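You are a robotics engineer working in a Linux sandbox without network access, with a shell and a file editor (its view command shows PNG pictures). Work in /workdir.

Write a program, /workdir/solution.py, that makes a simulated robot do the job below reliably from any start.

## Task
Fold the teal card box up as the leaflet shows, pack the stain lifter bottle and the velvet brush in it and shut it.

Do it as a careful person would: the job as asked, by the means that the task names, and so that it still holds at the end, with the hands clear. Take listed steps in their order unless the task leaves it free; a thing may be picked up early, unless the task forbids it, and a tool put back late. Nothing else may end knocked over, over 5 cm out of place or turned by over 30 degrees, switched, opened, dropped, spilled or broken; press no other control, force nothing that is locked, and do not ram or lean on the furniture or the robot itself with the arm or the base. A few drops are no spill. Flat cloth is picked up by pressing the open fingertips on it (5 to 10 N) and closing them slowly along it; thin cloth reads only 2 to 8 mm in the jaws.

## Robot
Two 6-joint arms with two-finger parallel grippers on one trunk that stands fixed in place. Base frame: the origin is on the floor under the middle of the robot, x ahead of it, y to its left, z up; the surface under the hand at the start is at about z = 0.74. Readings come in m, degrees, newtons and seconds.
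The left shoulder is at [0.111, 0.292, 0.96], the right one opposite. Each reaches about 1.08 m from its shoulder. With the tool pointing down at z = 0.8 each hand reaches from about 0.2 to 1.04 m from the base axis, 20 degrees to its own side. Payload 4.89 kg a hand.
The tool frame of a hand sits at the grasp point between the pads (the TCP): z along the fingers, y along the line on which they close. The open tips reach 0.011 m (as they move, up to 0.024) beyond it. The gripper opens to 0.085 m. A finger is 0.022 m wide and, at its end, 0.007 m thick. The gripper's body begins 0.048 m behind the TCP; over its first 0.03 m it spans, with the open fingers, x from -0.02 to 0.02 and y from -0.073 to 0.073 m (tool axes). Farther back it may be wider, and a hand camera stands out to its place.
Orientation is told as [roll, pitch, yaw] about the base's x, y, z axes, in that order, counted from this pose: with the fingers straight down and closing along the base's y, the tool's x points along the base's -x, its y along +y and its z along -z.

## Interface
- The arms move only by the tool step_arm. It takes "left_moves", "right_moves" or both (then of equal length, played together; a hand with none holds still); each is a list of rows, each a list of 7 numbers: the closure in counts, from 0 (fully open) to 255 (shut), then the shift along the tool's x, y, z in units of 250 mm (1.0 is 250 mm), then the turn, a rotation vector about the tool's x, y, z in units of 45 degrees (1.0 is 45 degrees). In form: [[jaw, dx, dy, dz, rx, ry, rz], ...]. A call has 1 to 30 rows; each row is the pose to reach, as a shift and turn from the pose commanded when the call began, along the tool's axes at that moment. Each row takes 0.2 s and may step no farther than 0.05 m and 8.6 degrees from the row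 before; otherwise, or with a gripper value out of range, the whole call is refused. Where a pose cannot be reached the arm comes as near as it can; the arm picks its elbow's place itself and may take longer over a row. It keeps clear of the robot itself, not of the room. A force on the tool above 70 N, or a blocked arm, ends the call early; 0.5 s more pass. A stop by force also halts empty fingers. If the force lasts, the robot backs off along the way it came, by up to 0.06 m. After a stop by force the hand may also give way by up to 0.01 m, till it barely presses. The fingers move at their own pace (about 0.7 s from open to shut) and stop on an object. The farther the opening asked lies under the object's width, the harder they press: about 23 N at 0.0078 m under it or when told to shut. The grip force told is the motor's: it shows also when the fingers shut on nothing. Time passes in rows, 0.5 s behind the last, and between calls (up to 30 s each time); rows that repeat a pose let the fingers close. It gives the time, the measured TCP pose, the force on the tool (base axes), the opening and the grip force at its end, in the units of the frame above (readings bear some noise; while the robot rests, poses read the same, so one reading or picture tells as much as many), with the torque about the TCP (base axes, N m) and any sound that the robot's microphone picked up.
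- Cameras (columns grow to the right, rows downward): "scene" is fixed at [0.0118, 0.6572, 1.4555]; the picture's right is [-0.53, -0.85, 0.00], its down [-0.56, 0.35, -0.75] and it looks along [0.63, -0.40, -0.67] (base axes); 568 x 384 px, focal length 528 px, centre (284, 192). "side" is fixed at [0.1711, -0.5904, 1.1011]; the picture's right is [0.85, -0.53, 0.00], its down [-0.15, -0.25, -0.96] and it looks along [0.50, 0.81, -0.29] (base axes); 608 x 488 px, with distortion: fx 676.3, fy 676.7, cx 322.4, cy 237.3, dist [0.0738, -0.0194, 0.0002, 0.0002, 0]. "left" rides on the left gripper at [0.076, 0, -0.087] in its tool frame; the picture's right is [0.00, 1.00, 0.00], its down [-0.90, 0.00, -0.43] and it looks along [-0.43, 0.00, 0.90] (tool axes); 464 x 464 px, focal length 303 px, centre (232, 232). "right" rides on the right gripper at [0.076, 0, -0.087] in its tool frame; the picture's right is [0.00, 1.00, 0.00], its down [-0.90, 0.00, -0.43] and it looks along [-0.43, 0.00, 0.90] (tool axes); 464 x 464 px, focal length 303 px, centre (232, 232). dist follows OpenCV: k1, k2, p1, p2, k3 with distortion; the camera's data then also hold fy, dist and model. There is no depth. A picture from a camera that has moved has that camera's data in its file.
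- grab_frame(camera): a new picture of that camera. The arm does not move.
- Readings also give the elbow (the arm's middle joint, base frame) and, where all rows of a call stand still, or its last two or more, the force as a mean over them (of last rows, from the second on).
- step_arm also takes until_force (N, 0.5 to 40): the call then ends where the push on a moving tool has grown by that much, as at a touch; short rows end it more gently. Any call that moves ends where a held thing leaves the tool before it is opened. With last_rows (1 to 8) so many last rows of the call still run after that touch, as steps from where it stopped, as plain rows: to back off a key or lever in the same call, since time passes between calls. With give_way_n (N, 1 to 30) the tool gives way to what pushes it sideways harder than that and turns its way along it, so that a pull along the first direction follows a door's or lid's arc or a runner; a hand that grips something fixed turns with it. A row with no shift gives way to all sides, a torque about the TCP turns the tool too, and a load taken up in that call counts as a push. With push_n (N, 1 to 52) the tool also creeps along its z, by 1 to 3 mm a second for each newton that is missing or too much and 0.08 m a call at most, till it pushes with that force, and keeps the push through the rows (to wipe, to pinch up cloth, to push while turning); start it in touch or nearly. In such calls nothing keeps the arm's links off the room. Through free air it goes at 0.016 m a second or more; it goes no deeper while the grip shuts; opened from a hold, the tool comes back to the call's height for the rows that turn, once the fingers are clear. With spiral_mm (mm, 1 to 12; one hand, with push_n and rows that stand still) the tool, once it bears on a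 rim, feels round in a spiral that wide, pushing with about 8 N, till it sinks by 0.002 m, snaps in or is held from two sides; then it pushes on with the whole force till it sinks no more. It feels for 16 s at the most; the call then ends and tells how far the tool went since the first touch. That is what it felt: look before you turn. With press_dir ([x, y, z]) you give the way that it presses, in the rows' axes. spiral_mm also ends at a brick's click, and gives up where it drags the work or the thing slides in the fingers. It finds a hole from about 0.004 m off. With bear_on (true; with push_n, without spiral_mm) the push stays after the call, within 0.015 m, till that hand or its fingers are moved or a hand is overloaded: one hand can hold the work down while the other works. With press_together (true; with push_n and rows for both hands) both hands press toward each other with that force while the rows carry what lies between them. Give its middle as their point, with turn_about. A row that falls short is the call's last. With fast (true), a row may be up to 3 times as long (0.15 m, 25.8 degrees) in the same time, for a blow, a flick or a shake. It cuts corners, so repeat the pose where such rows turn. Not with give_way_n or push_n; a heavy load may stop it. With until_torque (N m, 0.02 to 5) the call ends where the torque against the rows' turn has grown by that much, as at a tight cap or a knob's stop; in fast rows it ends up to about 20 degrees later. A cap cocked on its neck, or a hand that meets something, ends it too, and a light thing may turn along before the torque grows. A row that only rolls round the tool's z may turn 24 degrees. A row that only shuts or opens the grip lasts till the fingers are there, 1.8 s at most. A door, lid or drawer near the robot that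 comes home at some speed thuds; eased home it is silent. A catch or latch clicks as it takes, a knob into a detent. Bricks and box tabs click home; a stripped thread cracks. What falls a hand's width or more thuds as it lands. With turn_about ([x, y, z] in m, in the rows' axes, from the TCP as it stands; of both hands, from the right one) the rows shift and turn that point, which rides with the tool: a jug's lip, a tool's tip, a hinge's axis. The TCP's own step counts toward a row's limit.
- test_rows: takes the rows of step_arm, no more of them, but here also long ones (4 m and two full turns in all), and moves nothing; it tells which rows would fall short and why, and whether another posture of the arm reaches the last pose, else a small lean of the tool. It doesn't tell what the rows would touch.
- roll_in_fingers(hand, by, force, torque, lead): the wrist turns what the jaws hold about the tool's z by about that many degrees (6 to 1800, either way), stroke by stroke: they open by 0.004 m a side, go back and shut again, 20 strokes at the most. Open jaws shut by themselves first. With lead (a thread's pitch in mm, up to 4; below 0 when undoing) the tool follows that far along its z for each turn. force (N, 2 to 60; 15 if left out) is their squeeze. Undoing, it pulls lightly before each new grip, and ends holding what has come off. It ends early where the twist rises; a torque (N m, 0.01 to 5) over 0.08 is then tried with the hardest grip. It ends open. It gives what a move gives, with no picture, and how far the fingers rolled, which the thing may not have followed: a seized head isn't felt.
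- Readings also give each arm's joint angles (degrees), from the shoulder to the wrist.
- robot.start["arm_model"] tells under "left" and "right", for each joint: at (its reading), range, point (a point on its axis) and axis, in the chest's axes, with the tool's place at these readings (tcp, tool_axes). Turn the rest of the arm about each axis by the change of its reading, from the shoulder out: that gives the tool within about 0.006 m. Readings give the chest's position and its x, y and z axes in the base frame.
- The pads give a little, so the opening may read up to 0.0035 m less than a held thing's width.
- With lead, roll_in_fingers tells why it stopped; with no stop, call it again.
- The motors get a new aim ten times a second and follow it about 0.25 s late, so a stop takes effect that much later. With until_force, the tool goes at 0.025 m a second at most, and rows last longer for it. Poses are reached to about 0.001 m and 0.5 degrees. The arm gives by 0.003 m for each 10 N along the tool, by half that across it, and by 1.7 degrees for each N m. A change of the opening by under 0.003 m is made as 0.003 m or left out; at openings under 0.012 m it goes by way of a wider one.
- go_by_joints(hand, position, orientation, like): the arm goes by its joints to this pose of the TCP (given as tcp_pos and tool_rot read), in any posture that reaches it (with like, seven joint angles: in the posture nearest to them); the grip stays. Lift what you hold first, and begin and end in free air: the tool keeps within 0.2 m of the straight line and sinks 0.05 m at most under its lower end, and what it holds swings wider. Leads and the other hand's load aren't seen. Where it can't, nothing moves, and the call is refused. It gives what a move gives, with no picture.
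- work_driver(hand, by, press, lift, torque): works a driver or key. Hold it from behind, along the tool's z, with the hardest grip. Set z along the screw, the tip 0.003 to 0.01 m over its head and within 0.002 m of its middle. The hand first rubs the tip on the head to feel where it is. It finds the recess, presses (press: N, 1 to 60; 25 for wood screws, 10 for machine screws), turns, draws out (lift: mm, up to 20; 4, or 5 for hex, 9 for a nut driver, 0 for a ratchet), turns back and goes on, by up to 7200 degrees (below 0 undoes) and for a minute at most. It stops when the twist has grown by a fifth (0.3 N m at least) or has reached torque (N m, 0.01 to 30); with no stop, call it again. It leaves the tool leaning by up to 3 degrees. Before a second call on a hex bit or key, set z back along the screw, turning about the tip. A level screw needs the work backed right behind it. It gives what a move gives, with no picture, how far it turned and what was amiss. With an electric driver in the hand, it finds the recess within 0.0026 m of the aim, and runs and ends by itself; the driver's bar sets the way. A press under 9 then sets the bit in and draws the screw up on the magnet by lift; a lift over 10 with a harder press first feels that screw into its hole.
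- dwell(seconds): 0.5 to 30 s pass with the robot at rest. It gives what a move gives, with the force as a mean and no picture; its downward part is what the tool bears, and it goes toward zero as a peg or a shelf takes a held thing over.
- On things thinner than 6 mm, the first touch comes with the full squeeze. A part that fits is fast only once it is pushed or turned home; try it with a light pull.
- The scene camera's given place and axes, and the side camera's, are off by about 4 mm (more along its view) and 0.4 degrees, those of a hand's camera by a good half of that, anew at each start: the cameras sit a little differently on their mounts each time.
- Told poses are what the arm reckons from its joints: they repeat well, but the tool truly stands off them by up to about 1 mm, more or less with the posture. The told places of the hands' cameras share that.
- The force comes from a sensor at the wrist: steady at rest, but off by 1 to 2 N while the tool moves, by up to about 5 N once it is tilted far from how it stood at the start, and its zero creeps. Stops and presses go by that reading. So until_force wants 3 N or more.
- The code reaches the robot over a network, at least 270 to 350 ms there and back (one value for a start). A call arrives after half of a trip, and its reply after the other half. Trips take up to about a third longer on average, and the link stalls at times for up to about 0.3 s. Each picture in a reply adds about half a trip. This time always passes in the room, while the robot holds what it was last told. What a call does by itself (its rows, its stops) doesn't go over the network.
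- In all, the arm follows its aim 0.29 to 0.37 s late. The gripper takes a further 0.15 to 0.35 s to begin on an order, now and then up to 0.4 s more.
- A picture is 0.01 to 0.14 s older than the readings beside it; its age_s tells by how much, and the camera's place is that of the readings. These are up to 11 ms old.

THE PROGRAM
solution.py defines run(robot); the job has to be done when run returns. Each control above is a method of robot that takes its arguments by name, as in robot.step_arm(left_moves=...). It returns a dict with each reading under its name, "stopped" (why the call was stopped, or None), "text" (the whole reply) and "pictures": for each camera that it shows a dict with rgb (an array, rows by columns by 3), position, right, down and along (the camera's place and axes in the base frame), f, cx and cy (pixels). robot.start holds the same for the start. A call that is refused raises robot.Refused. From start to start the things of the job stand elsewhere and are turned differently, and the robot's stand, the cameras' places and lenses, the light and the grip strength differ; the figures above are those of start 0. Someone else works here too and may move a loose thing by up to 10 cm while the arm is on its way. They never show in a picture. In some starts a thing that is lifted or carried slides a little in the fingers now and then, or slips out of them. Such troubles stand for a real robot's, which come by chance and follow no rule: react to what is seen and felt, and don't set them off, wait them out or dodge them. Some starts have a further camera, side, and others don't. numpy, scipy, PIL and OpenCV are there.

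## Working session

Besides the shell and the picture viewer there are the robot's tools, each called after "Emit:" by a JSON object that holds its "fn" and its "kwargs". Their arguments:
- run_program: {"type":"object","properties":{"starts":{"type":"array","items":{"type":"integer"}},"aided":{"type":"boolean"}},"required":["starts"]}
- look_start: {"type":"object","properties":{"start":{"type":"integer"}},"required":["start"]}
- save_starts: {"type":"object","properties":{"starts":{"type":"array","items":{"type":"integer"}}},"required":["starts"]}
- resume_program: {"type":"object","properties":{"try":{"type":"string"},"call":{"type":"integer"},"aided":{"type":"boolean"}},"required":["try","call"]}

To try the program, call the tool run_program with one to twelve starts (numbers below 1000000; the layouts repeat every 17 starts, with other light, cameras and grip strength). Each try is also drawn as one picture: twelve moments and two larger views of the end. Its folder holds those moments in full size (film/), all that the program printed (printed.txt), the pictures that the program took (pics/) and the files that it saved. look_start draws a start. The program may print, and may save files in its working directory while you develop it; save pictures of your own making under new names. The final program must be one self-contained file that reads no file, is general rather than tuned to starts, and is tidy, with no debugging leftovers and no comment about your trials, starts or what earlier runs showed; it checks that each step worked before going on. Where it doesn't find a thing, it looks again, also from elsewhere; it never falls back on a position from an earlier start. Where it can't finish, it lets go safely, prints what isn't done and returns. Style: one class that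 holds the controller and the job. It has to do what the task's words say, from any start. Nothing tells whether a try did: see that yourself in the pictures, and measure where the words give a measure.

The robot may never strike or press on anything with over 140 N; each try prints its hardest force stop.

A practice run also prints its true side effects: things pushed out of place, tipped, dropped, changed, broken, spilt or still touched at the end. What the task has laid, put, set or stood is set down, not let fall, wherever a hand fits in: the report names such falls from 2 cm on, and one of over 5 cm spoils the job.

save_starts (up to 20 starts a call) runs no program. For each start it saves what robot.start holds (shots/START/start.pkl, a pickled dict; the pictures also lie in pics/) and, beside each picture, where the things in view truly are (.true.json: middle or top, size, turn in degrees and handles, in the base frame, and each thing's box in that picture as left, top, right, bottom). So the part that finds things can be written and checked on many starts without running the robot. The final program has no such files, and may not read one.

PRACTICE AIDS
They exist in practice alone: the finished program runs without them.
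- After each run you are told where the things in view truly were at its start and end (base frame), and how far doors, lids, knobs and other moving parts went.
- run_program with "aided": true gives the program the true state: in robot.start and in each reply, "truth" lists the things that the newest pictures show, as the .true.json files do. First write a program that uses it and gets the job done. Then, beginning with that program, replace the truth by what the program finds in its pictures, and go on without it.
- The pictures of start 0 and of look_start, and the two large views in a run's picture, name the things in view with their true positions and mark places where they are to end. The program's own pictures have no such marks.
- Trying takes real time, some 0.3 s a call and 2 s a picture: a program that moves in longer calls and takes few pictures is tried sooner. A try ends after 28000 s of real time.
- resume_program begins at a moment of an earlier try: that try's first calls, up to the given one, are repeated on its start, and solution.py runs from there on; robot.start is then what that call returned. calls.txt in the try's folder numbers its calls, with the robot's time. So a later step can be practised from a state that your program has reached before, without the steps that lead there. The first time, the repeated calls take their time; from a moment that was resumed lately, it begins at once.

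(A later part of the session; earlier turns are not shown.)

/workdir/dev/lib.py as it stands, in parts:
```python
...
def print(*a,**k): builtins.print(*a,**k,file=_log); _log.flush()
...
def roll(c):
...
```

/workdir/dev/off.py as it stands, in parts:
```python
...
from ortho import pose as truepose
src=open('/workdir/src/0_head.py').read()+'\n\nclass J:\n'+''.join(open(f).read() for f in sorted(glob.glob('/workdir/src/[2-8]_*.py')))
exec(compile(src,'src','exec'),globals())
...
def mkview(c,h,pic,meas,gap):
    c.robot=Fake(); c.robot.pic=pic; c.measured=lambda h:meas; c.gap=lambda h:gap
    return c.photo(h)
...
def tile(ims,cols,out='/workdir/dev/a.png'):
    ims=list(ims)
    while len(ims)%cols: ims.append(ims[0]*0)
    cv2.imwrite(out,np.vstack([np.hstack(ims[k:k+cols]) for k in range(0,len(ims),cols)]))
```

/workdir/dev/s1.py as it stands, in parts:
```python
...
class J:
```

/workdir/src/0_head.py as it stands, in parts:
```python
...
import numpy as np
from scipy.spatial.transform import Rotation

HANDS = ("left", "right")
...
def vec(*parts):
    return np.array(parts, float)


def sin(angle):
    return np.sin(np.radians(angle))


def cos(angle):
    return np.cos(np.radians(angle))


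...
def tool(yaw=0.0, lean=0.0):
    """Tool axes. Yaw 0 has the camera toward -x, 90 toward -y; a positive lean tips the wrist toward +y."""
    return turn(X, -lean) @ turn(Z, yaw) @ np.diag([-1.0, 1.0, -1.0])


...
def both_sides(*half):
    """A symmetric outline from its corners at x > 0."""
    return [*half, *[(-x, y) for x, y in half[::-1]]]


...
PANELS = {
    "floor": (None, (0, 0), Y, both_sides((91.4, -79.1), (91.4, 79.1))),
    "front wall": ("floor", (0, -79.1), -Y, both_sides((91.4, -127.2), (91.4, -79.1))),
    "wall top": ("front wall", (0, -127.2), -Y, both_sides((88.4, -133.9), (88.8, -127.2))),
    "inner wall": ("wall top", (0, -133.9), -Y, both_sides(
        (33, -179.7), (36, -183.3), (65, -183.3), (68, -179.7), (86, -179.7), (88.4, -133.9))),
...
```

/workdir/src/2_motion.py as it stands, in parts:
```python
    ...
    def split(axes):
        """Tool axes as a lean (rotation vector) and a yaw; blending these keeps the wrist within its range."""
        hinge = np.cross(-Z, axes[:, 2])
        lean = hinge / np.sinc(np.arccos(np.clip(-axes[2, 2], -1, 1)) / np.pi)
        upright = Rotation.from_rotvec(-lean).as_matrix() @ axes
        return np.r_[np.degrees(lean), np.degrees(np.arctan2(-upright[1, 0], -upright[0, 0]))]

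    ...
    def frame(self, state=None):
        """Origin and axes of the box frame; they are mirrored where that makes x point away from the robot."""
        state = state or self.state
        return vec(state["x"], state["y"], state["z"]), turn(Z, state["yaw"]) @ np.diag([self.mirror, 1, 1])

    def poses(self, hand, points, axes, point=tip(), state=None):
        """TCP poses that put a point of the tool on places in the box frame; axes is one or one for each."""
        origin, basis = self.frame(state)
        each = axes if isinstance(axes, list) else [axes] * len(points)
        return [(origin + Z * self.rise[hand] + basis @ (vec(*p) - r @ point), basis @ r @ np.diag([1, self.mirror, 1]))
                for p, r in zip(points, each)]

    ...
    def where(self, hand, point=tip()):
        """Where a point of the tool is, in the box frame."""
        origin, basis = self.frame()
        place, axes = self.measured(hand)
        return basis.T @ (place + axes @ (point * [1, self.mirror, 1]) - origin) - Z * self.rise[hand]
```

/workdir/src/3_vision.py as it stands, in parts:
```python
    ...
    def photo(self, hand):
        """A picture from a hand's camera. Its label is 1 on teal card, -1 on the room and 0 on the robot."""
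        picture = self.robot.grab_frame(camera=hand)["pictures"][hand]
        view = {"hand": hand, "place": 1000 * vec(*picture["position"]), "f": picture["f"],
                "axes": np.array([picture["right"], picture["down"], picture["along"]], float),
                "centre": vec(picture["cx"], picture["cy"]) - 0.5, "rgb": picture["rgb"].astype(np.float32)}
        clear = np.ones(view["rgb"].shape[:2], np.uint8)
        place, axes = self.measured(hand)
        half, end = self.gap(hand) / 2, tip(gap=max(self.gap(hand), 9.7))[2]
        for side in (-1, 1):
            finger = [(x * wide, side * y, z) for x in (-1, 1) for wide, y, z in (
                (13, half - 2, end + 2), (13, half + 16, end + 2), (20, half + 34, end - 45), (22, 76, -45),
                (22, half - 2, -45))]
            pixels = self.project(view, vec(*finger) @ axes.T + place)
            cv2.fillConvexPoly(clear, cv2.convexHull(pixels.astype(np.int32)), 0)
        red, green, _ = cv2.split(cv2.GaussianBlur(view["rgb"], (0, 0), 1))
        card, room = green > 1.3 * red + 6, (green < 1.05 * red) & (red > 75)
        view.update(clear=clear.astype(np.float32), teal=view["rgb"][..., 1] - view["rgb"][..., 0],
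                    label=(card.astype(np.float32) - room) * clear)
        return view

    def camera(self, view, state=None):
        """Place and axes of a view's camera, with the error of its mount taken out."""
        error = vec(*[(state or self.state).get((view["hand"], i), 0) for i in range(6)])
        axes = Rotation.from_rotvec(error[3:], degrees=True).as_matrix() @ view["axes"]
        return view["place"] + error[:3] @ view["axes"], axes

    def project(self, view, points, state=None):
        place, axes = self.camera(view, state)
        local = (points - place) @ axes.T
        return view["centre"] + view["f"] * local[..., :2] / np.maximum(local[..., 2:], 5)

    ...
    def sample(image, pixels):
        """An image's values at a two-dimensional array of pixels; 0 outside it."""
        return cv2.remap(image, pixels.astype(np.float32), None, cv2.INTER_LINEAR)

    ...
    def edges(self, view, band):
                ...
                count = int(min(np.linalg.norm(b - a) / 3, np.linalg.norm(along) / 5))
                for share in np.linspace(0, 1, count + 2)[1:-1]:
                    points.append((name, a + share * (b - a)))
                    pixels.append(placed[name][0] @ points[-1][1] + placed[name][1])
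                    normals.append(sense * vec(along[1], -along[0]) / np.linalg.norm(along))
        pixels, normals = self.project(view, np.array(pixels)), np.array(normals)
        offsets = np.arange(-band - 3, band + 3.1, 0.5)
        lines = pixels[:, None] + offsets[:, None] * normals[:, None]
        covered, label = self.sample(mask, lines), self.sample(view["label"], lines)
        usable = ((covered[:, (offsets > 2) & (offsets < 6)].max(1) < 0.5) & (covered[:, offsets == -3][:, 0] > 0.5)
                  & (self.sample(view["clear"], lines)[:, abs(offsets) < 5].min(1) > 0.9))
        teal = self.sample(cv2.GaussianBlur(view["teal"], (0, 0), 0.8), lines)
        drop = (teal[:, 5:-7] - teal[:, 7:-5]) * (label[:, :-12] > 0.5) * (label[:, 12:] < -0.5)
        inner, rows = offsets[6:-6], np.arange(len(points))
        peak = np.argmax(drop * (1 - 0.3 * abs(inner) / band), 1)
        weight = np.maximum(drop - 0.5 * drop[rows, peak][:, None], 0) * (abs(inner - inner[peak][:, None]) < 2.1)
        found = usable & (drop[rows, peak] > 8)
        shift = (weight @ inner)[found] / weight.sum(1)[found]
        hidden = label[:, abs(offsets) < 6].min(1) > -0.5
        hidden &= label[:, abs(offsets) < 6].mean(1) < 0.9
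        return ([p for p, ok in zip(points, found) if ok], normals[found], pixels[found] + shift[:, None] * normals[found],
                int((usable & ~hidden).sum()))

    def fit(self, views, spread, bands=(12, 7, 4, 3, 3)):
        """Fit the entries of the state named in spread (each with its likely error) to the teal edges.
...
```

View /workdir/dev/a.png

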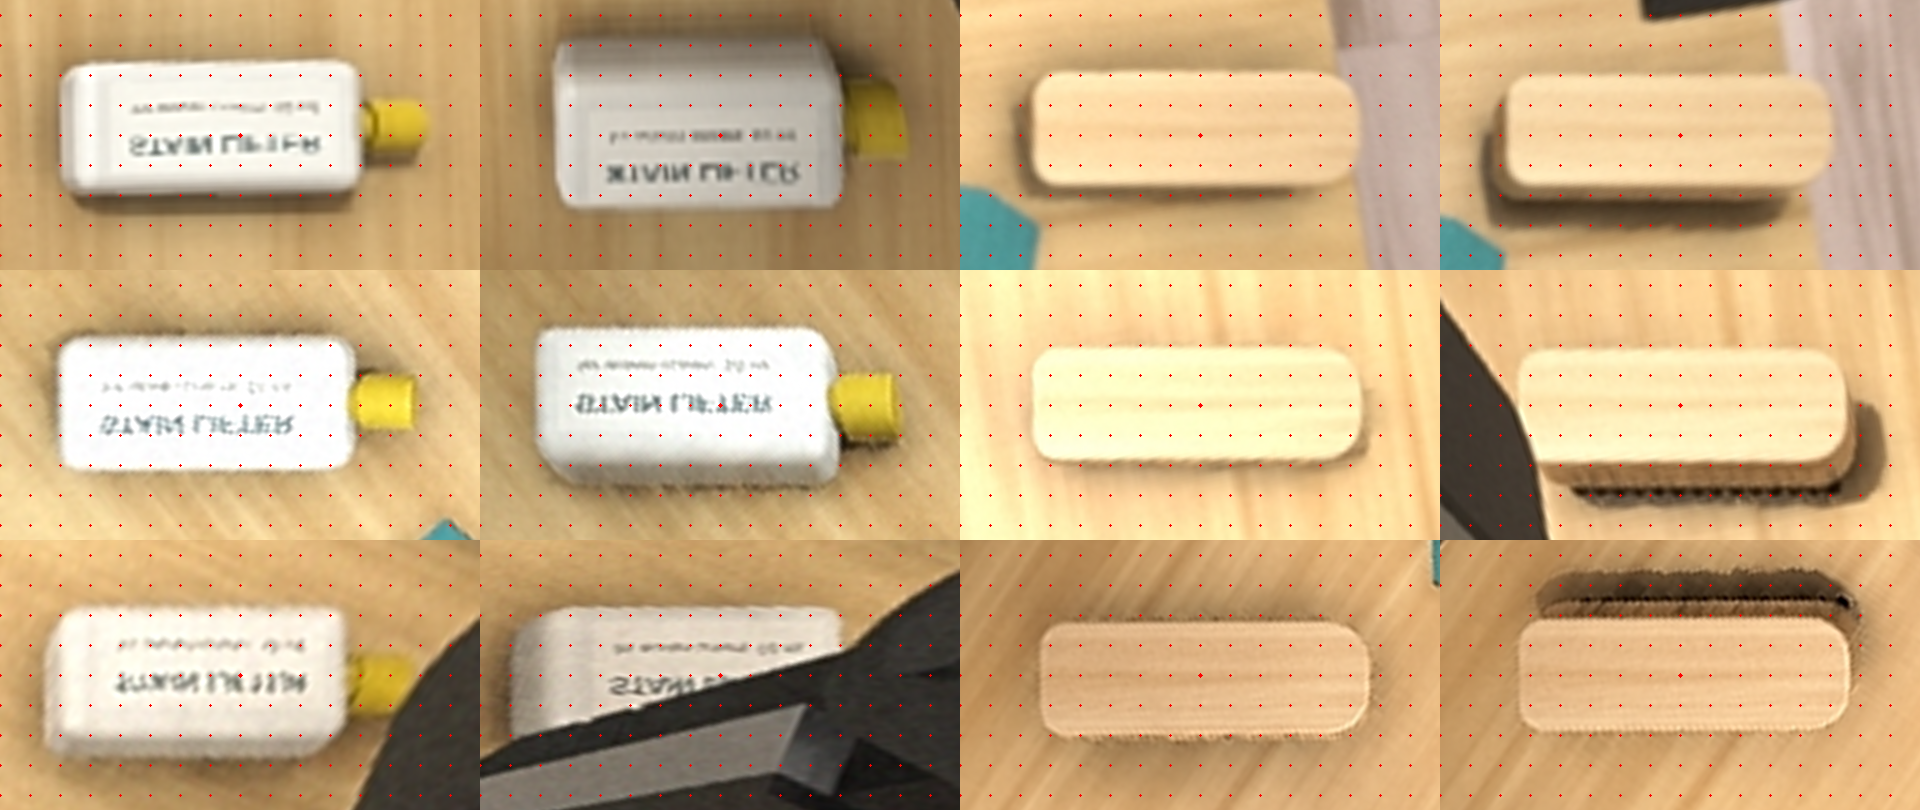

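```bash
cd /workdir && python3 - <<'E'
p='/workdir/src/3_vision.py'; s=open(p).read()
s=s.replace('''        error = vec(*[(state or self.state).get((view["hand"], i), 0) for i in range(6)])
        axes = Rotation.from_rotvec(error[3:], degrees=True).as_matrix() @ view["axes"]
        return view["place"] + error[:3] @ view["axes"], axes
''','''        hand = view["hand"]
        axes = Rotation.from_rotvec(self.error(hand, "tilt", state), degrees=True).as_matrix() @ view["axes"]
        return view["place"] + self.error(hand, "mount", state) @ view["axes"] + self.error(hand, "arm", state), axes
''').replace("with the error of its mount taken out","with the errors of its mount and arm taken out")
s=s.replace('''        view.update(clear=clear.astype(np.float32),''','''        view.update(clear=clear.astype(np.float32),''')
open(p,'w').write(s)
p='/workdir/src/2_motion.py'; s=open(p).read()
s=s.replace('''    def poses(self''','''    def error(self, hand, kind, state=None):
        """How far a hand's "arm" stands off its told place, or its camera's "mount" or "tilt" off the told one."""
        return vec(*[(state or self.state).get((hand, kind, i), 0) for i in range(3)])

    def poses(self''')
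s=s.replace('''        return [(origin + Z * self.rise[hand] + basis @ (vec(*p) - r @ point), basis @ r @ np.diag([1, self.mirror, 1]))
''','''        origin = origin - self.error(hand, "arm")
        return [(origin + basis @ (vec(*p) - r @ point), basis @ r @ np.diag([1, self.mirror, 1]))
''')
s=s.replace("(point * [1, self.mirror, 1]) - origin) - Z * self.rise[hand]","(point * [1, self.mirror, 1]) + self.error(hand, \"arm\") - origin)")
open(p,'w').write(s)
E
cat >> src/0_head.py <<'E'

# The things to pack: length and width of the outline that shows, and the height at which it lies.
ITEMS = {"bottle": (97, 44, 12), "brush": (109, 38, 21)}
CELL = 2.0
ROOM = np.stack(np.mgrid[340:1000:CELL, -340:940:CELL], -1)  # x and y of the cells of a top view
E
cat > src/4_room.py <<'E'

    # ------------------------------------------------------------------ the table and the things on it

    def from_above(self, view, height):
        """A view's colours on a level plane over ROOM, and how well it sees each cell."""
        points = np.dstack([ROOM, np.full(ROOM.shape[:2], self.state["z"] + height)])
        pixels = self.project(view, points)
        seen = self.sample(cv2.erode(view["clear"], np.ones((9, 9)), borderValue=0), pixels) > 0.99
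        sight = points - view["place"]
        return self.sample(view["rgb"], pixels) + 10, seen * (300 * abs(sight[..., 2]) / (sight ** 2).sum(-1)) ** 3

    def wood(self, views):
        """The cells that some view shows as bare table."""
        rim = np.zeros(ROOM.shape[:2], np.uint8)
        self.stamp(rim, self.footprint(both_sides((165, -200), (165, 330))))
        bare = np.zeros(rim.shape, bool)
        for view in views:
            colours, weight = self.from_above(view, 0)
            red, green, blue = cv2.split(cv2.GaussianBlur(colours, (0, 0), 1.5))
            yellow, warm = 1 - blue / green, (weight > 0.02) & (green < 1.05 * red) & (green > 0.62 * red) & (red > 80)
            if (warm & (rim > 0)).sum() > 200:
                bare |= warm & (yellow > np.percentile(yellow[warm & (rim > 0)], 65) - 0.16)
        return cv2.morphologyEx(bare.astype(np.uint8), cv2.MORPH_OPEN, np.ones((7, 7)))

    def footprint(self, corners, state=None):
        """An outline in the box frame as x and y in the base frame."""
        origin, basis = self.frame(state)
        return origin[:2] + np.array(corners, float) @ basis[:2, :2].T

    @staticmethod
    def stamp(cells, outline, value=1):
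        cv2.fillPoly(cells, [np.round((outline - ROOM[0, 0]) / CELL)[:, ::-1].astype(np.int32)], value)

    def spot(self, name, views, allowed):
        """The best match for an item's outline among the allowed cells: its middle, its heading and a score."""
        length, width, height = ITEMS[name]
        slopes, mean, total = 0, 0, 1e-3
        for view in views:
            colours, weight = self.from_above(view, height)
            level = np.log(colours[..., 2] / colours[..., 1]) / 0.05 if name == "bottle" else np.log(colours.sum(-1)) / 0.012
            slopes = slopes + weight * np.array(np.gradient(cv2.GaussianBlur(level, (0, 0), 1.2)))
            mean, total = mean + weight[..., None] * colours, total + weight
        slopes, mean = (slopes / total).astype(np.float32), mean / total[..., None]
        white = mean[..., 2] / mean[..., 0]
        white = white > np.median(white[self.table > 0]) + 0.22
        allowed = allowed & (cv2.blur(np.float32(white == (name == "bottle")), (13, 13)) > 0.7)

        def match(heading):
            along, across = vec(cos(heading), sin(heading)), vec(-sin(heading), cos(heading))
            sides = []
            for normal, depth, way, span in ((along, length, across, width - 22), (across, width, along, length - 26)):
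                rise = np.tanh(np.tensordot(normal, slopes, 1)).astype(np.float32)
                for side in (-1, 1):
                    kernel = np.zeros((65, 65), np.float32)
                    for x, y in (side * normal * depth / 2 + np.linspace(-span, span, 31)[:, None] / 2 * way) / CELL:
                        kernel[32 + round(x), 32 + round(y)] -= side / 31
                    sides.append(cv2.filter2D(rise, -1, kernel))
            return (np.mean(sides, 0) + np.min(sides, 0)) / 2 * allowed

        heading = max(range(0, 180, 6), key=lambda angle: match(angle).max())
        tried = [(angle, match(angle)) for angle in heading + np.arange(-6, 6.1, 1.5)]
        score = max(scores.max() for _, scores in tried)
        cell = np.unravel_index(np.argmax(sum(scores for _, scores in tried)), allowed.shape)
        near = np.linalg.norm(ROOM - ROOM[cell], axis=-1) < 12
        weights = np.array([np.maximum(scores[near] - 0.85 * score, 1e-9) for _, scores in tried])
        heading = np.average([angle for angle, _ in tried], weights=weights.sum(1))
        middle = np.average(ROOM[near], 0, weights.sum(0))
        if name == "bottle":
            along = vec(cos(heading), sin(heading))
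            ends = [tuple(np.round((middle + side * 58 * along - ROOM[0, 0]) / CELL).astype(int)) for side in (1, -1)]
            blues = [mean[end][2] / mean[end][1] for end in ends]
            middle = middle + 10 * along * (1 if blues[0] < blues[1] else -1)
        return middle, heading, score
E
cat > dev/t5.py <<'E'
from off import *
ims=[]
for st in (0,2,9,13):
    D=pickle.load(open(f'/workdir/runs/036_start{st}/views.pkl','rb'))
    c=J(); c.state={}; V=[mkview(c,h,p,m,85.3) for h,p,t,m in D]
    T={t['name']:t for d in D for t in d[2]}; o,_,yaw=truepose(T.values()); o=o*1000
    c.mirror=1 if cos(yaw)>0 else -1
    c.state=dict(x=o[0],y=o[1],z=740,yaw=yaw)
    sp=dict(x=10,y=10,yaw=5); 
    for h in HANDS:
        for i in range(3): sp[h,'mount',i]=3; sp[h,'tilt',i]=.25
        for i in range(2): sp[h,'arm',i]=1
    q=c.fit(V,sp); print(st,round(q,2),vec(c.state['x']-o[0],c.state['y']-o[1],c.state['yaw']-yaw),[c.error(h,'arm')[:2] for h in HANDS])
    c.table=c.wood(V); ims.append(np.dstack([c.table*255]*3)[::-1,::-1])
    for name,full in (('bottle','stain lifter bottle'),('brush','velvet brush')):
        for vs in (V,V[:2]):
            t=time.time(); m,h,s=c.spot(name,vs,np.ones(c.table.shape,bool)); tt=T[full]
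            far=np.linalg.norm(ROOM-m,axis=-1)>70
            m2,h2,s2=c.spot(name,vs,far)
            print('  ',name,round(time.time()-t,1),m-1000*vec(*tt['centre'][:2]),round((h-tt['yaw']+90)%180-90,1),round(s,2),'second',m2,round(s2,2))
tile(ims,2)
E
cd dev && python3 t5.py
```

```text
0 0.96 [-0.73  1.33 -0.11] [array([-0.33,  0.6 ]), array([ 0.33, -0.61])]
   bottle 7.6 [-360.39 -894.39] -1.0 0.0 second [ 334.61 -335.39] 0.0
   bottle 7.4 [-360.39 -894.39] -1.0 0.0 second [ 334.61 -335.39] 0.0
   brush 7.2 [-1.62  0.34] -1.3 0.99 second [894.47 537.02] 0.99
   brush 7.6 [-2.15  0.84] -1.1 1.0 second [894.47 537.02] 0.99
2 0.99 [-0.48 -1.53  0.08] [array([-0.27, -0.29]), array([0.27, 0.31])]
   bottle 7.4 [ -318.39 -1042.39] 44.0 -0.0 second [ 334.61 -335.39] -0.0
   bottle 5.2 [ -318.39 -1042.39] 44.0 -0.0 second [ 334.61 -335.39] -0.0
   brush 6.1 [234.65 663.73] -78.0 0.96 second [714.42  23.01] 0.94
   brush 5.4 [234.65 663.73] -78.0 0.96 second [714.19  22.49] 0.92
9 0.99 [ 0.46 -0.13  0.08] [array([-0.04, -0.79]), array([0.03, 0.79])]
   bottle 5.5 [-266.39 -959.39] -38.0 0.0 second [ 334.61 -335.39] 0.0
   bottle 5.3 [-266.39 -959.39] -38.0 0.0 second [ 334.61 -335.39] 0.0
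   brush 6.2 [0.6 0.9] 0.3 1.0 second [892.64 587.12] 0.99
   brush 5.1 [0.28 0.45] 0.1 1.0 second [892.63 587.13] 0.99
13 0.98 [-0.01  0.13  0.02] [array([-0.15,  0.14]), array([ 0.15, -0.15])]
   bottle 6.0 [ -461.39 -1036.39] -66.0 -0.0 second [ 334.61 -335.39] -0.0
   bottle 6.5 [ -461.39 -1036.39] -66.0 -0.0 second [ 334.61 -335.39] -0.0
   brush 5.9 [0.46 1.06] -1.1 1.0 second [893.71 637.06] 0.98
   brush 5.3 [-0.14  0.3 ] -0.7 1.0 second [893.71 637.06] 0.98src:372: RuntimeWarning: invalid value encountered in divide
src:399: RuntimeWarning: invalid value encountered in scalar divide
```

View /workdir/dev/a.png

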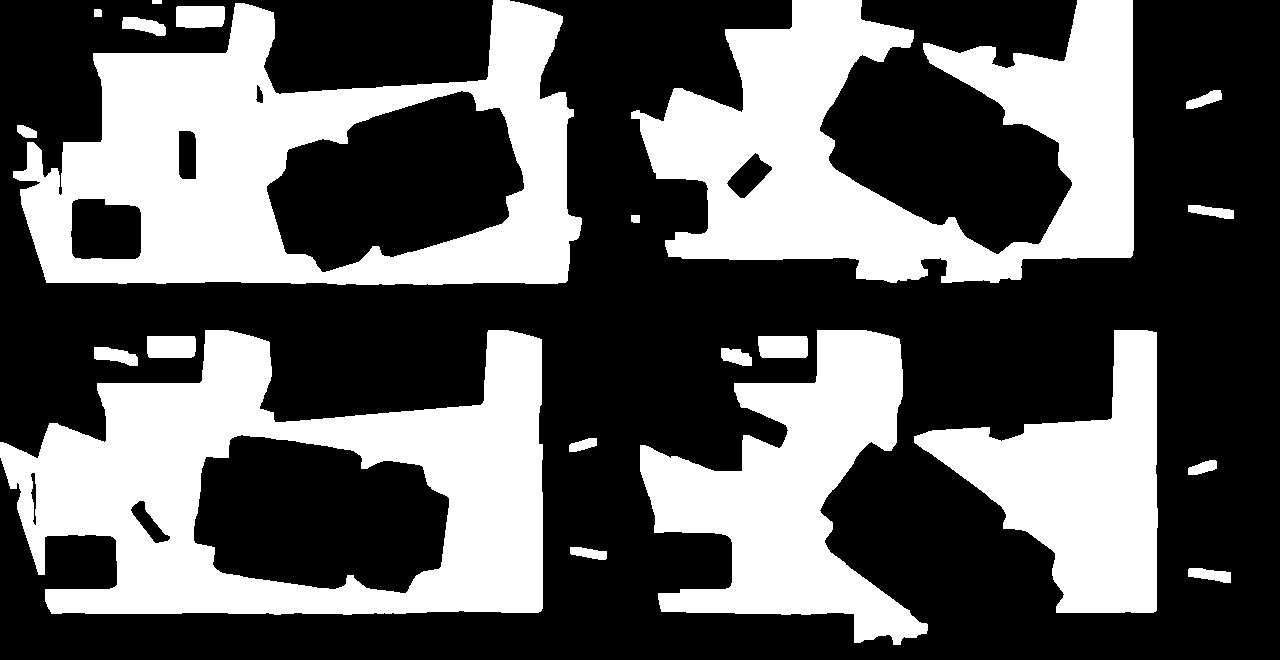

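```bash
cd /workdir && cat > src/4_room.py <<'E'

    # ------------------------------------------------------------------ the table and the things on it

    def footprint(self, corners, state=None):
        """An outline in the box frame as x and y in the base frame."""
        origin, basis = self.frame(state)
        return origin[:2] + np.array(corners, float) @ basis[:2, :2].T

    @staticmethod
    def cells(*outlines, grow=0):
        """The cells of ROOM that lie within grow of any of the outlines."""
        inside = np.zeros(ROOM.shape[:2], np.uint8)
        for outline in outlines:
            cv2.fillPoly(inside, [np.round((outline - ROOM[0, 0]) / CELL)[:, ::-1].astype(np.int32)], 1)
        return CELL * distance_transform_edt(inside == 0) <= grow

    def from_above(self, view, height):
        """A view on a level plane over ROOM: its colours, their yellowness against the table's, a weight."""
        points = np.dstack([ROOM, np.full(ROOM.shape[:2], self.state["z"] + height)])
        pixels, sight = self.project(view, points), points - view["place"]
        seen = self.sample(cv2.erode(view["clear"], np.ones((7, 7)), borderValue=0), pixels) > 0.99
        colours = self.sample(view["rgb"], pixels) + 5
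        yellow = 1 - colours[..., 2] / colours[..., 1] - self.tint.get(view["hand"], 0)
        return colours, yellow, seen * (300 * abs(sight[..., 2]) / (sight ** 2).sum(-1)) ** 3

    def map_table(self, views):
        """Learn the table's tint in each camera, and which cells are bare table or lie under the blank."""
        blank = self.cells(*[self.footprint(panel[3]) for panel in PANELS.values()], grow=6)
        rim = ~blank & self.cells(self.footprint(both_sides((139, -180), (139, 314))), grow=60)
        self.tint, above = {}, []
        for view in views:
            colours, yellow, weight = self.from_above(view, 0)
            red, green, _ = cv2.split(colours)
            warm = (green < 1.05 * red) & (green > 0.62 * red) & (red > 80)
            above.append((view["hand"], yellow, warm, weight * np.where(green > 240, 0.02, 1)))
        for hand in HANDS:
            self.tint[hand] = np.median(np.concatenate(
                [yellow[rim & warm & (weight > 0.05)] for seer, yellow, warm, weight in above if seer == hand]))
        votes = sum(weight * np.where(warm & (yellow > self.tint[hand] - 0.13), 2, -1)
                    for hand, yellow, warm, weight in above)
        bare = binary_opening((cv2.GaussianBlur(votes, (0, 0), 1.5) > 0) | blank, iterations=3)
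        parts = label(bare)[0]
        self.bare = parts == np.bincount(parts[blank & bare]).argmax()
        wood = self.bare & ~blank
        self.front = np.percentile(ROOM[wood.argmax(0), 0, 0][wood.any(0)], 25)

    def spot(self, name, views, allowed, lift=0):
        """The best match for an item's outline among the allowed cells: its middle, its heading and a score."""
        length, width, height, tints = ITEMS[name]
        slopes, tint, total = 0, 0, 1e-3
        for view in views:
            colours, yellow, weight = self.from_above(view, height + lift)
            level = -yellow / 0.03 if name == "bottle" else np.log(colours.sum(-1)) / 0.016
            slopes = slopes + weight * np.array(np.gradient(cv2.GaussianBlur(level, (0, 0), 1.2)))
            tint, total = tint + weight * yellow, total + weight
        slopes, tint = np.float32(slopes / total), tint / total
        allowed = allowed & (cv2.blur(np.float32((tint > tints[0]) & (tint < tints[1])), (13, 13)) > 0.7)

        def match(heading):
            along, across = vec(cos(heading), sin(heading)), vec(-sin(heading), cos(heading))
            sides = []
            for normal, depth, way, span in ((along, length, across, width - 22), (across, width, along, length - 26)):
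                rise = np.tanh(np.tensordot(np.float32(normal), slopes, 1))
                for side in (-1, 1):
                    points = side * normal * depth / 2 + np.linspace(-span, span, span // 7 + 1)[:, None] / 2 * way
                    sides.append(-side * np.mean([np.roll(rise, p, (0, 1)) for p in np.int32(np.round(-points / CELL))], 0))
            return (np.mean(sides, 0) + np.min(sides, 0)) / 2 * allowed

        rough = max(range(0, 180, 6), key=lambda angle: match(angle).max())
        angles = rough + np.arange(-9, 9.1, 1.5)
        scores = np.array([match(angle) for angle in angles])
        near = np.linalg.norm(ROOM - ROOM[np.unravel_index(scores.argmax(), scores.shape)[1:]], axis=-1) < 12
        weights = np.maximum(scores[:, near] - 0.8 * scores.max(), 1e-9)
        middle, heading = np.average(ROOM[near], 0, weights.sum(0)), np.average(angles, weights=weights.sum(1))
        if name == "bottle":
            along = vec(cos(heading), sin(heading))
            ahead, behind = (tint[np.linalg.norm(ROOM - middle - side * 58 * along, axis=-1) < 9].mean() for side in (1, -1))
            middle = middle + 10 * along * (1 if ahead > behind else -1)
        return middle, heading, scores.max()
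E
python3 - <<'E'
p='/workdir/src/0_head.py'; s=open(p).read()
s=s.replace('''# The things to pack: length and width of the outline that shows, and the height at which it lies.
ITEMS = {"bottle": (97, 44, 12), "brush": (109, 38, 21)}''','''# The things to pack: length, width and height of the outline that shows, and yellowness against the table.
ITEMS = {"bottle": (97, 44, 12, (-1, -0.17)), "brush": (109, 38, 21, (-0.22, 0.1))}''')
s=s.replace("from scipy.spatial","from scipy.ndimage import binary_opening, distance_transform_edt, label\nfrom scipy.spatial")
open(p,'w').write(s)
p='/workdir/src/3_vision.py'; s=open(p).read()
s=s.replace('covered, label = self','covered, kind = self').replace('(label[:, :-12] > 0.5) * (label[:, 12:] < -0.5)','(kind[:, :-12] > 0.5) * (kind[:, 12:] < -0.5)').replace('hidden = label[','hidden = kind[').replace('hidden &= label[','hidden &= kind[')
open(p,'w').write(s)
p='/workdir/dev/t5.py'; s=open(p).read()
s=s.replace("c.table=c.wood(V); ims.append(np.dstack([c.table*255]*3)[::-1,::-1])","c.tint={}; c.map_table(V); print(c.tint,c.front); ok=distance_transform_edt(distance_transform_edt(~c.bare)<20)>18; ims.append(np.dstack([c.bare*255,ok*255,ok*255]).astype('u1')[::-1,::-1])")
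s=s.replace("np.ones(c.table.shape,bool)","ok").replace("vs,far)","vs,far&ok)")
open(p,'w').write(s)
E
cd dev && python3 t5.py
```

```text
0 0.96 [-0.73  1.33 -0.11] [array([-0.33,  0.6 ]), array([ 0.33, -0.61])]
{'left': np.float32(0.29844508), 'right': np.float32(0.2905678)} 434.0
   bottle 1.7 [0.57 0.14] -0.4 0.9 second [726.68 780.34] 0.31
   bottle 1.4 [ 0.41 -0.07] -0.4 0.93 second [888.89 692.69] 0.3
   brush 1.9 [-1.61  0.7 ] -0.7 0.98 second [469.33 222.49] 0.76
   brush 1.8 [-2.13  1.17] -0.9 0.98 second [924.81 469.82] 0.58
2 0.99 [-0.48 -1.53  0.08] [array([-0.27, -0.29]), array([0.27, 0.31])]
{'left': np.float32(0.29296482), 'right': np.float32(0.30600458)} 482.0
   bottle 2.4 [-1.18 -0.45] 0.6 0.82 second [780.37 243.17] 0.31
   bottle 1.8 [-0.31 -1.36] 0.2 0.89 second [571.49 365.6 ] 0.31
   brush 2.3 [-1.39 -0.2 ] -1.2 0.92 second [467.72 258.18] 0.8
   brush 1.9 [-1.68 -0.7 ] -0.8 0.9 second [632.76  13.88] 0.73
9 0.99 [ 0.46 -0.13  0.08] [array([-0.04, -0.79]), array([0.03, 0.79])]
{'left': np.float32(0.27660728), 'right': np.float32(0.304061)} 434.0
   bottle 2.4 [1.43 1.44] -0.7 0.96 second [892.42 578.12] 0.34
   bottle 2.3 [1.72 0.56] -0.2 0.98 second [892.39 578.2 ] 0.34
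   brush 2.6 [0.42 0.89] 0.1 0.98 second [748.82 156.25] 0.69
   brush 2.1 [-0.2   0.44] -0.3 0.98 second [586.27 684.1 ] 0.61
13 0.98 [-0.01  0.13  0.02] [array([-0.15,  0.14]), array([ 0.15, -0.15])]
{'left': np.float32(0.3031503), 'right': np.float32(0.3025623)} 434.0
   bottle 2.0 [ -6.44 -19.04] -8.9 0.61 second [908.72 604.9 ] 0.35
   bottle 1.6 [ -6.58 -19.  ] -8.9 0.6 second [908.72 604.9 ] 0.35
   brush 1.9 [0.39 0.9 ] -0.6 1.0 second [615.87 155.67] 0.69
   brush 1.5 [-0.08  0.25] -0.3 1.0 second [558.14 -34.04] 0.66
```

View /workdir/dev/a.png

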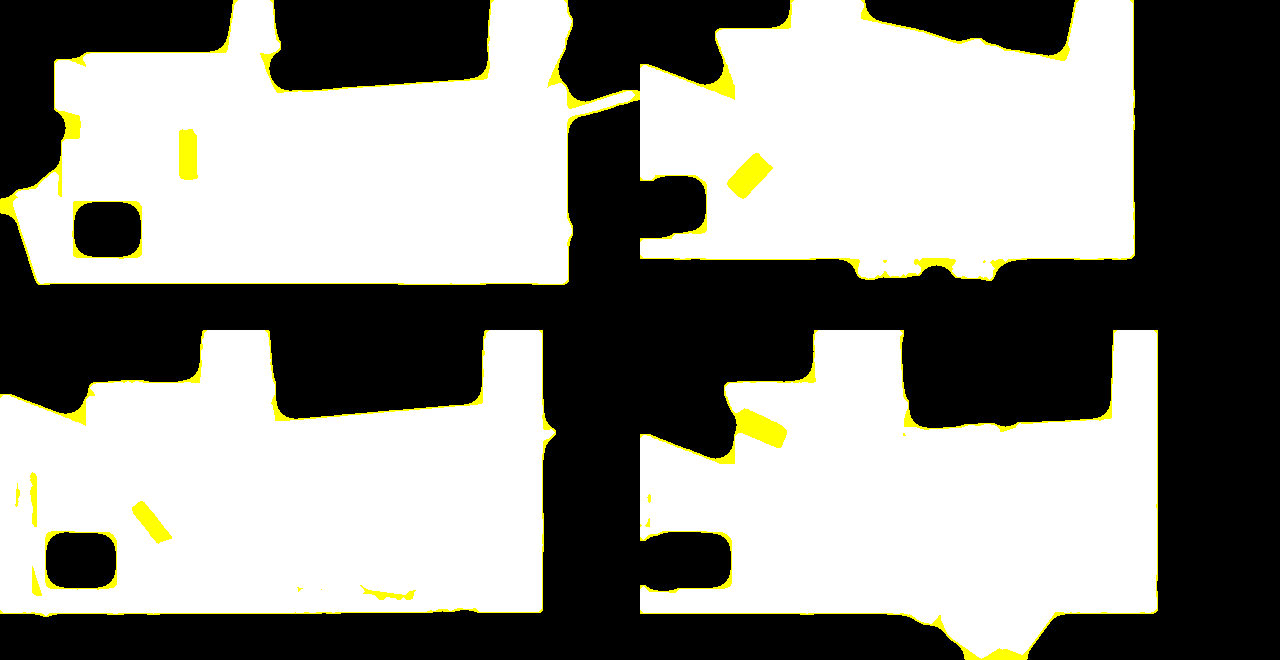

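```bash
cd /workdir/dev && cat > t6.py <<'E'
from off import *
def stretch(hand,place,along):
    side=1 if hand=='left' else -1
    w=place-242*along-vec(60,420*side,960)
    a=np.arctan2(w[...,1],w[...,0])+side*np.arcsin(133/np.hypot(w[...,0],w[...,1]))
    out=np.stack([np.cos(a),np.sin(a),0*a],-1); n=np.cross(Z,out)
    link=np.cross(along,n); link/=np.linalg.norm(link,axis=-1,keepdims=True)
    return np.linalg.norm(w+133*side*n-100*link,axis=-1)
print(stretch('right',vec(551.7,-96.8,1073.2),-Z), np.linalg.norm(vec(501.6-60,-250.6+420,355.4)))
c=J(); 
def S(h,p,ax): 
    q,R=c.poses(h,[p],ax)[0]; return round(float(stretch(h,q,R[:,2])))
for x,y in ((618,273),(600,330),(600,380),(600,430),(640,330),(640,380)):
    c.state=dict(x=x,y=y,z=740,yaw=180); c.mirror=-1
    print(x,y,'hold50',S('right',(0,50,0),tool(0,30)),'ear',S('right',(136,118,14),tool()),'wing',S('right',(145,215,0),tool()),S('right',(145,215,0),tool(0,15)),'flap48',S('right',(0,205,160),tool(0,14-48)),'wing48',S('right',(-87,160,130),tool(90,0)),S('right',(-87,160,130),tool(90,10)),
      'put',[S('right',(-35,2,z),tool(90,l)) for l in (0,15,30) for z in (7,200)],'lid',S('right',(0,-5,60),tool(90,55)),'Lwing',S('left',(145,200,0),tool()))
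for x,y in ((600,60),(600,110),(600,160),(620,110),(620,160)):
    c.state=dict(x=x,y=y,z=740,yaw=0); c.mirror=1
    print(x,y,'side',S('right',(157,-10,0),tool()),'ear',S('right',(136,-118,14),tool()),'hold165',S('right',(0,165,0),tool(0,-25)),'put',S('right',(-35,2,80),tool(90)),S('left',(35,2,200),tool(90)),'L ear',S('left',(136,118,14),tool()))
E
python3 t6.py; grep -h "reach" ../runs/0*/log.txt | sort | uniq -c | head
```

```text
591.6660193282408 591.6215682342895
618 273 hold50 649 ear 794 wing 741 703 flap48 771 wing48 624 588 put [758, 795, 704, 737, 659, 682] lid 646 Lwing 674
600 330 hold50 677 ear 818 wing 760 719 flap48 805 wing48 656 617 put [794, 830, 738, 769, 691, 713] lid 676 Lwing 634
600 380 hold50 715 ear 853 wing 792 748 flap48 845 wing48 696 656 put [837, 871, 779, 809, 732, 752] lid 715 Lwing 615
600 430 hold50 755 ear 890 wing 826 780 flap48 886 wing48 736 695 put [880, 912, 821, 849, 773, 792] lid 755 Lwing 600
640 330 hold50 705 ear 848 wing 793 753 flap48 828 wing48 681 643 put [818, 852, 763, 793, 717, 738] lid 703 Lwing 671
640 380 hold50 742 ear 882 wing 823 781 flap48 868 wing48 719 680 put [859, 892, 803, 832, 756, 776] lid 741 Lwing 654
600 60 side 732 ear 658 hold165 650 put 599 616 L ear 609
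600 110 side 761 ear 683 hold165 687 put 634 592 L ear 593
600 160 side 792 ear 710 hold165 725 put 671 572 L ear 581
620 110 side 777 ear 700 hold165 701 put 648 609 L ear 613
620 160 side 808 ear 727 hold165 738 put 684 589 L ear 601
      1    >> left hand out of reach, approached as far as the arm can: row 14 (row 14: joint 6 at its end (1 is at the shoulder); short by 0.01 m and 8.0 degrees)
      1    >> right hand out of reach, approached as far as the arm can: row 1 (row 1: joint 3 at its end (1 is at the shoulder); short by 0.01 m and 0.0 degrees)
      1    >> right hand out of reach, approached as far as the arm can: row 9 (row 9: joint 6 at its end (1 is at the shoulder); short by 0.003 m and 6.0 degrees)
```

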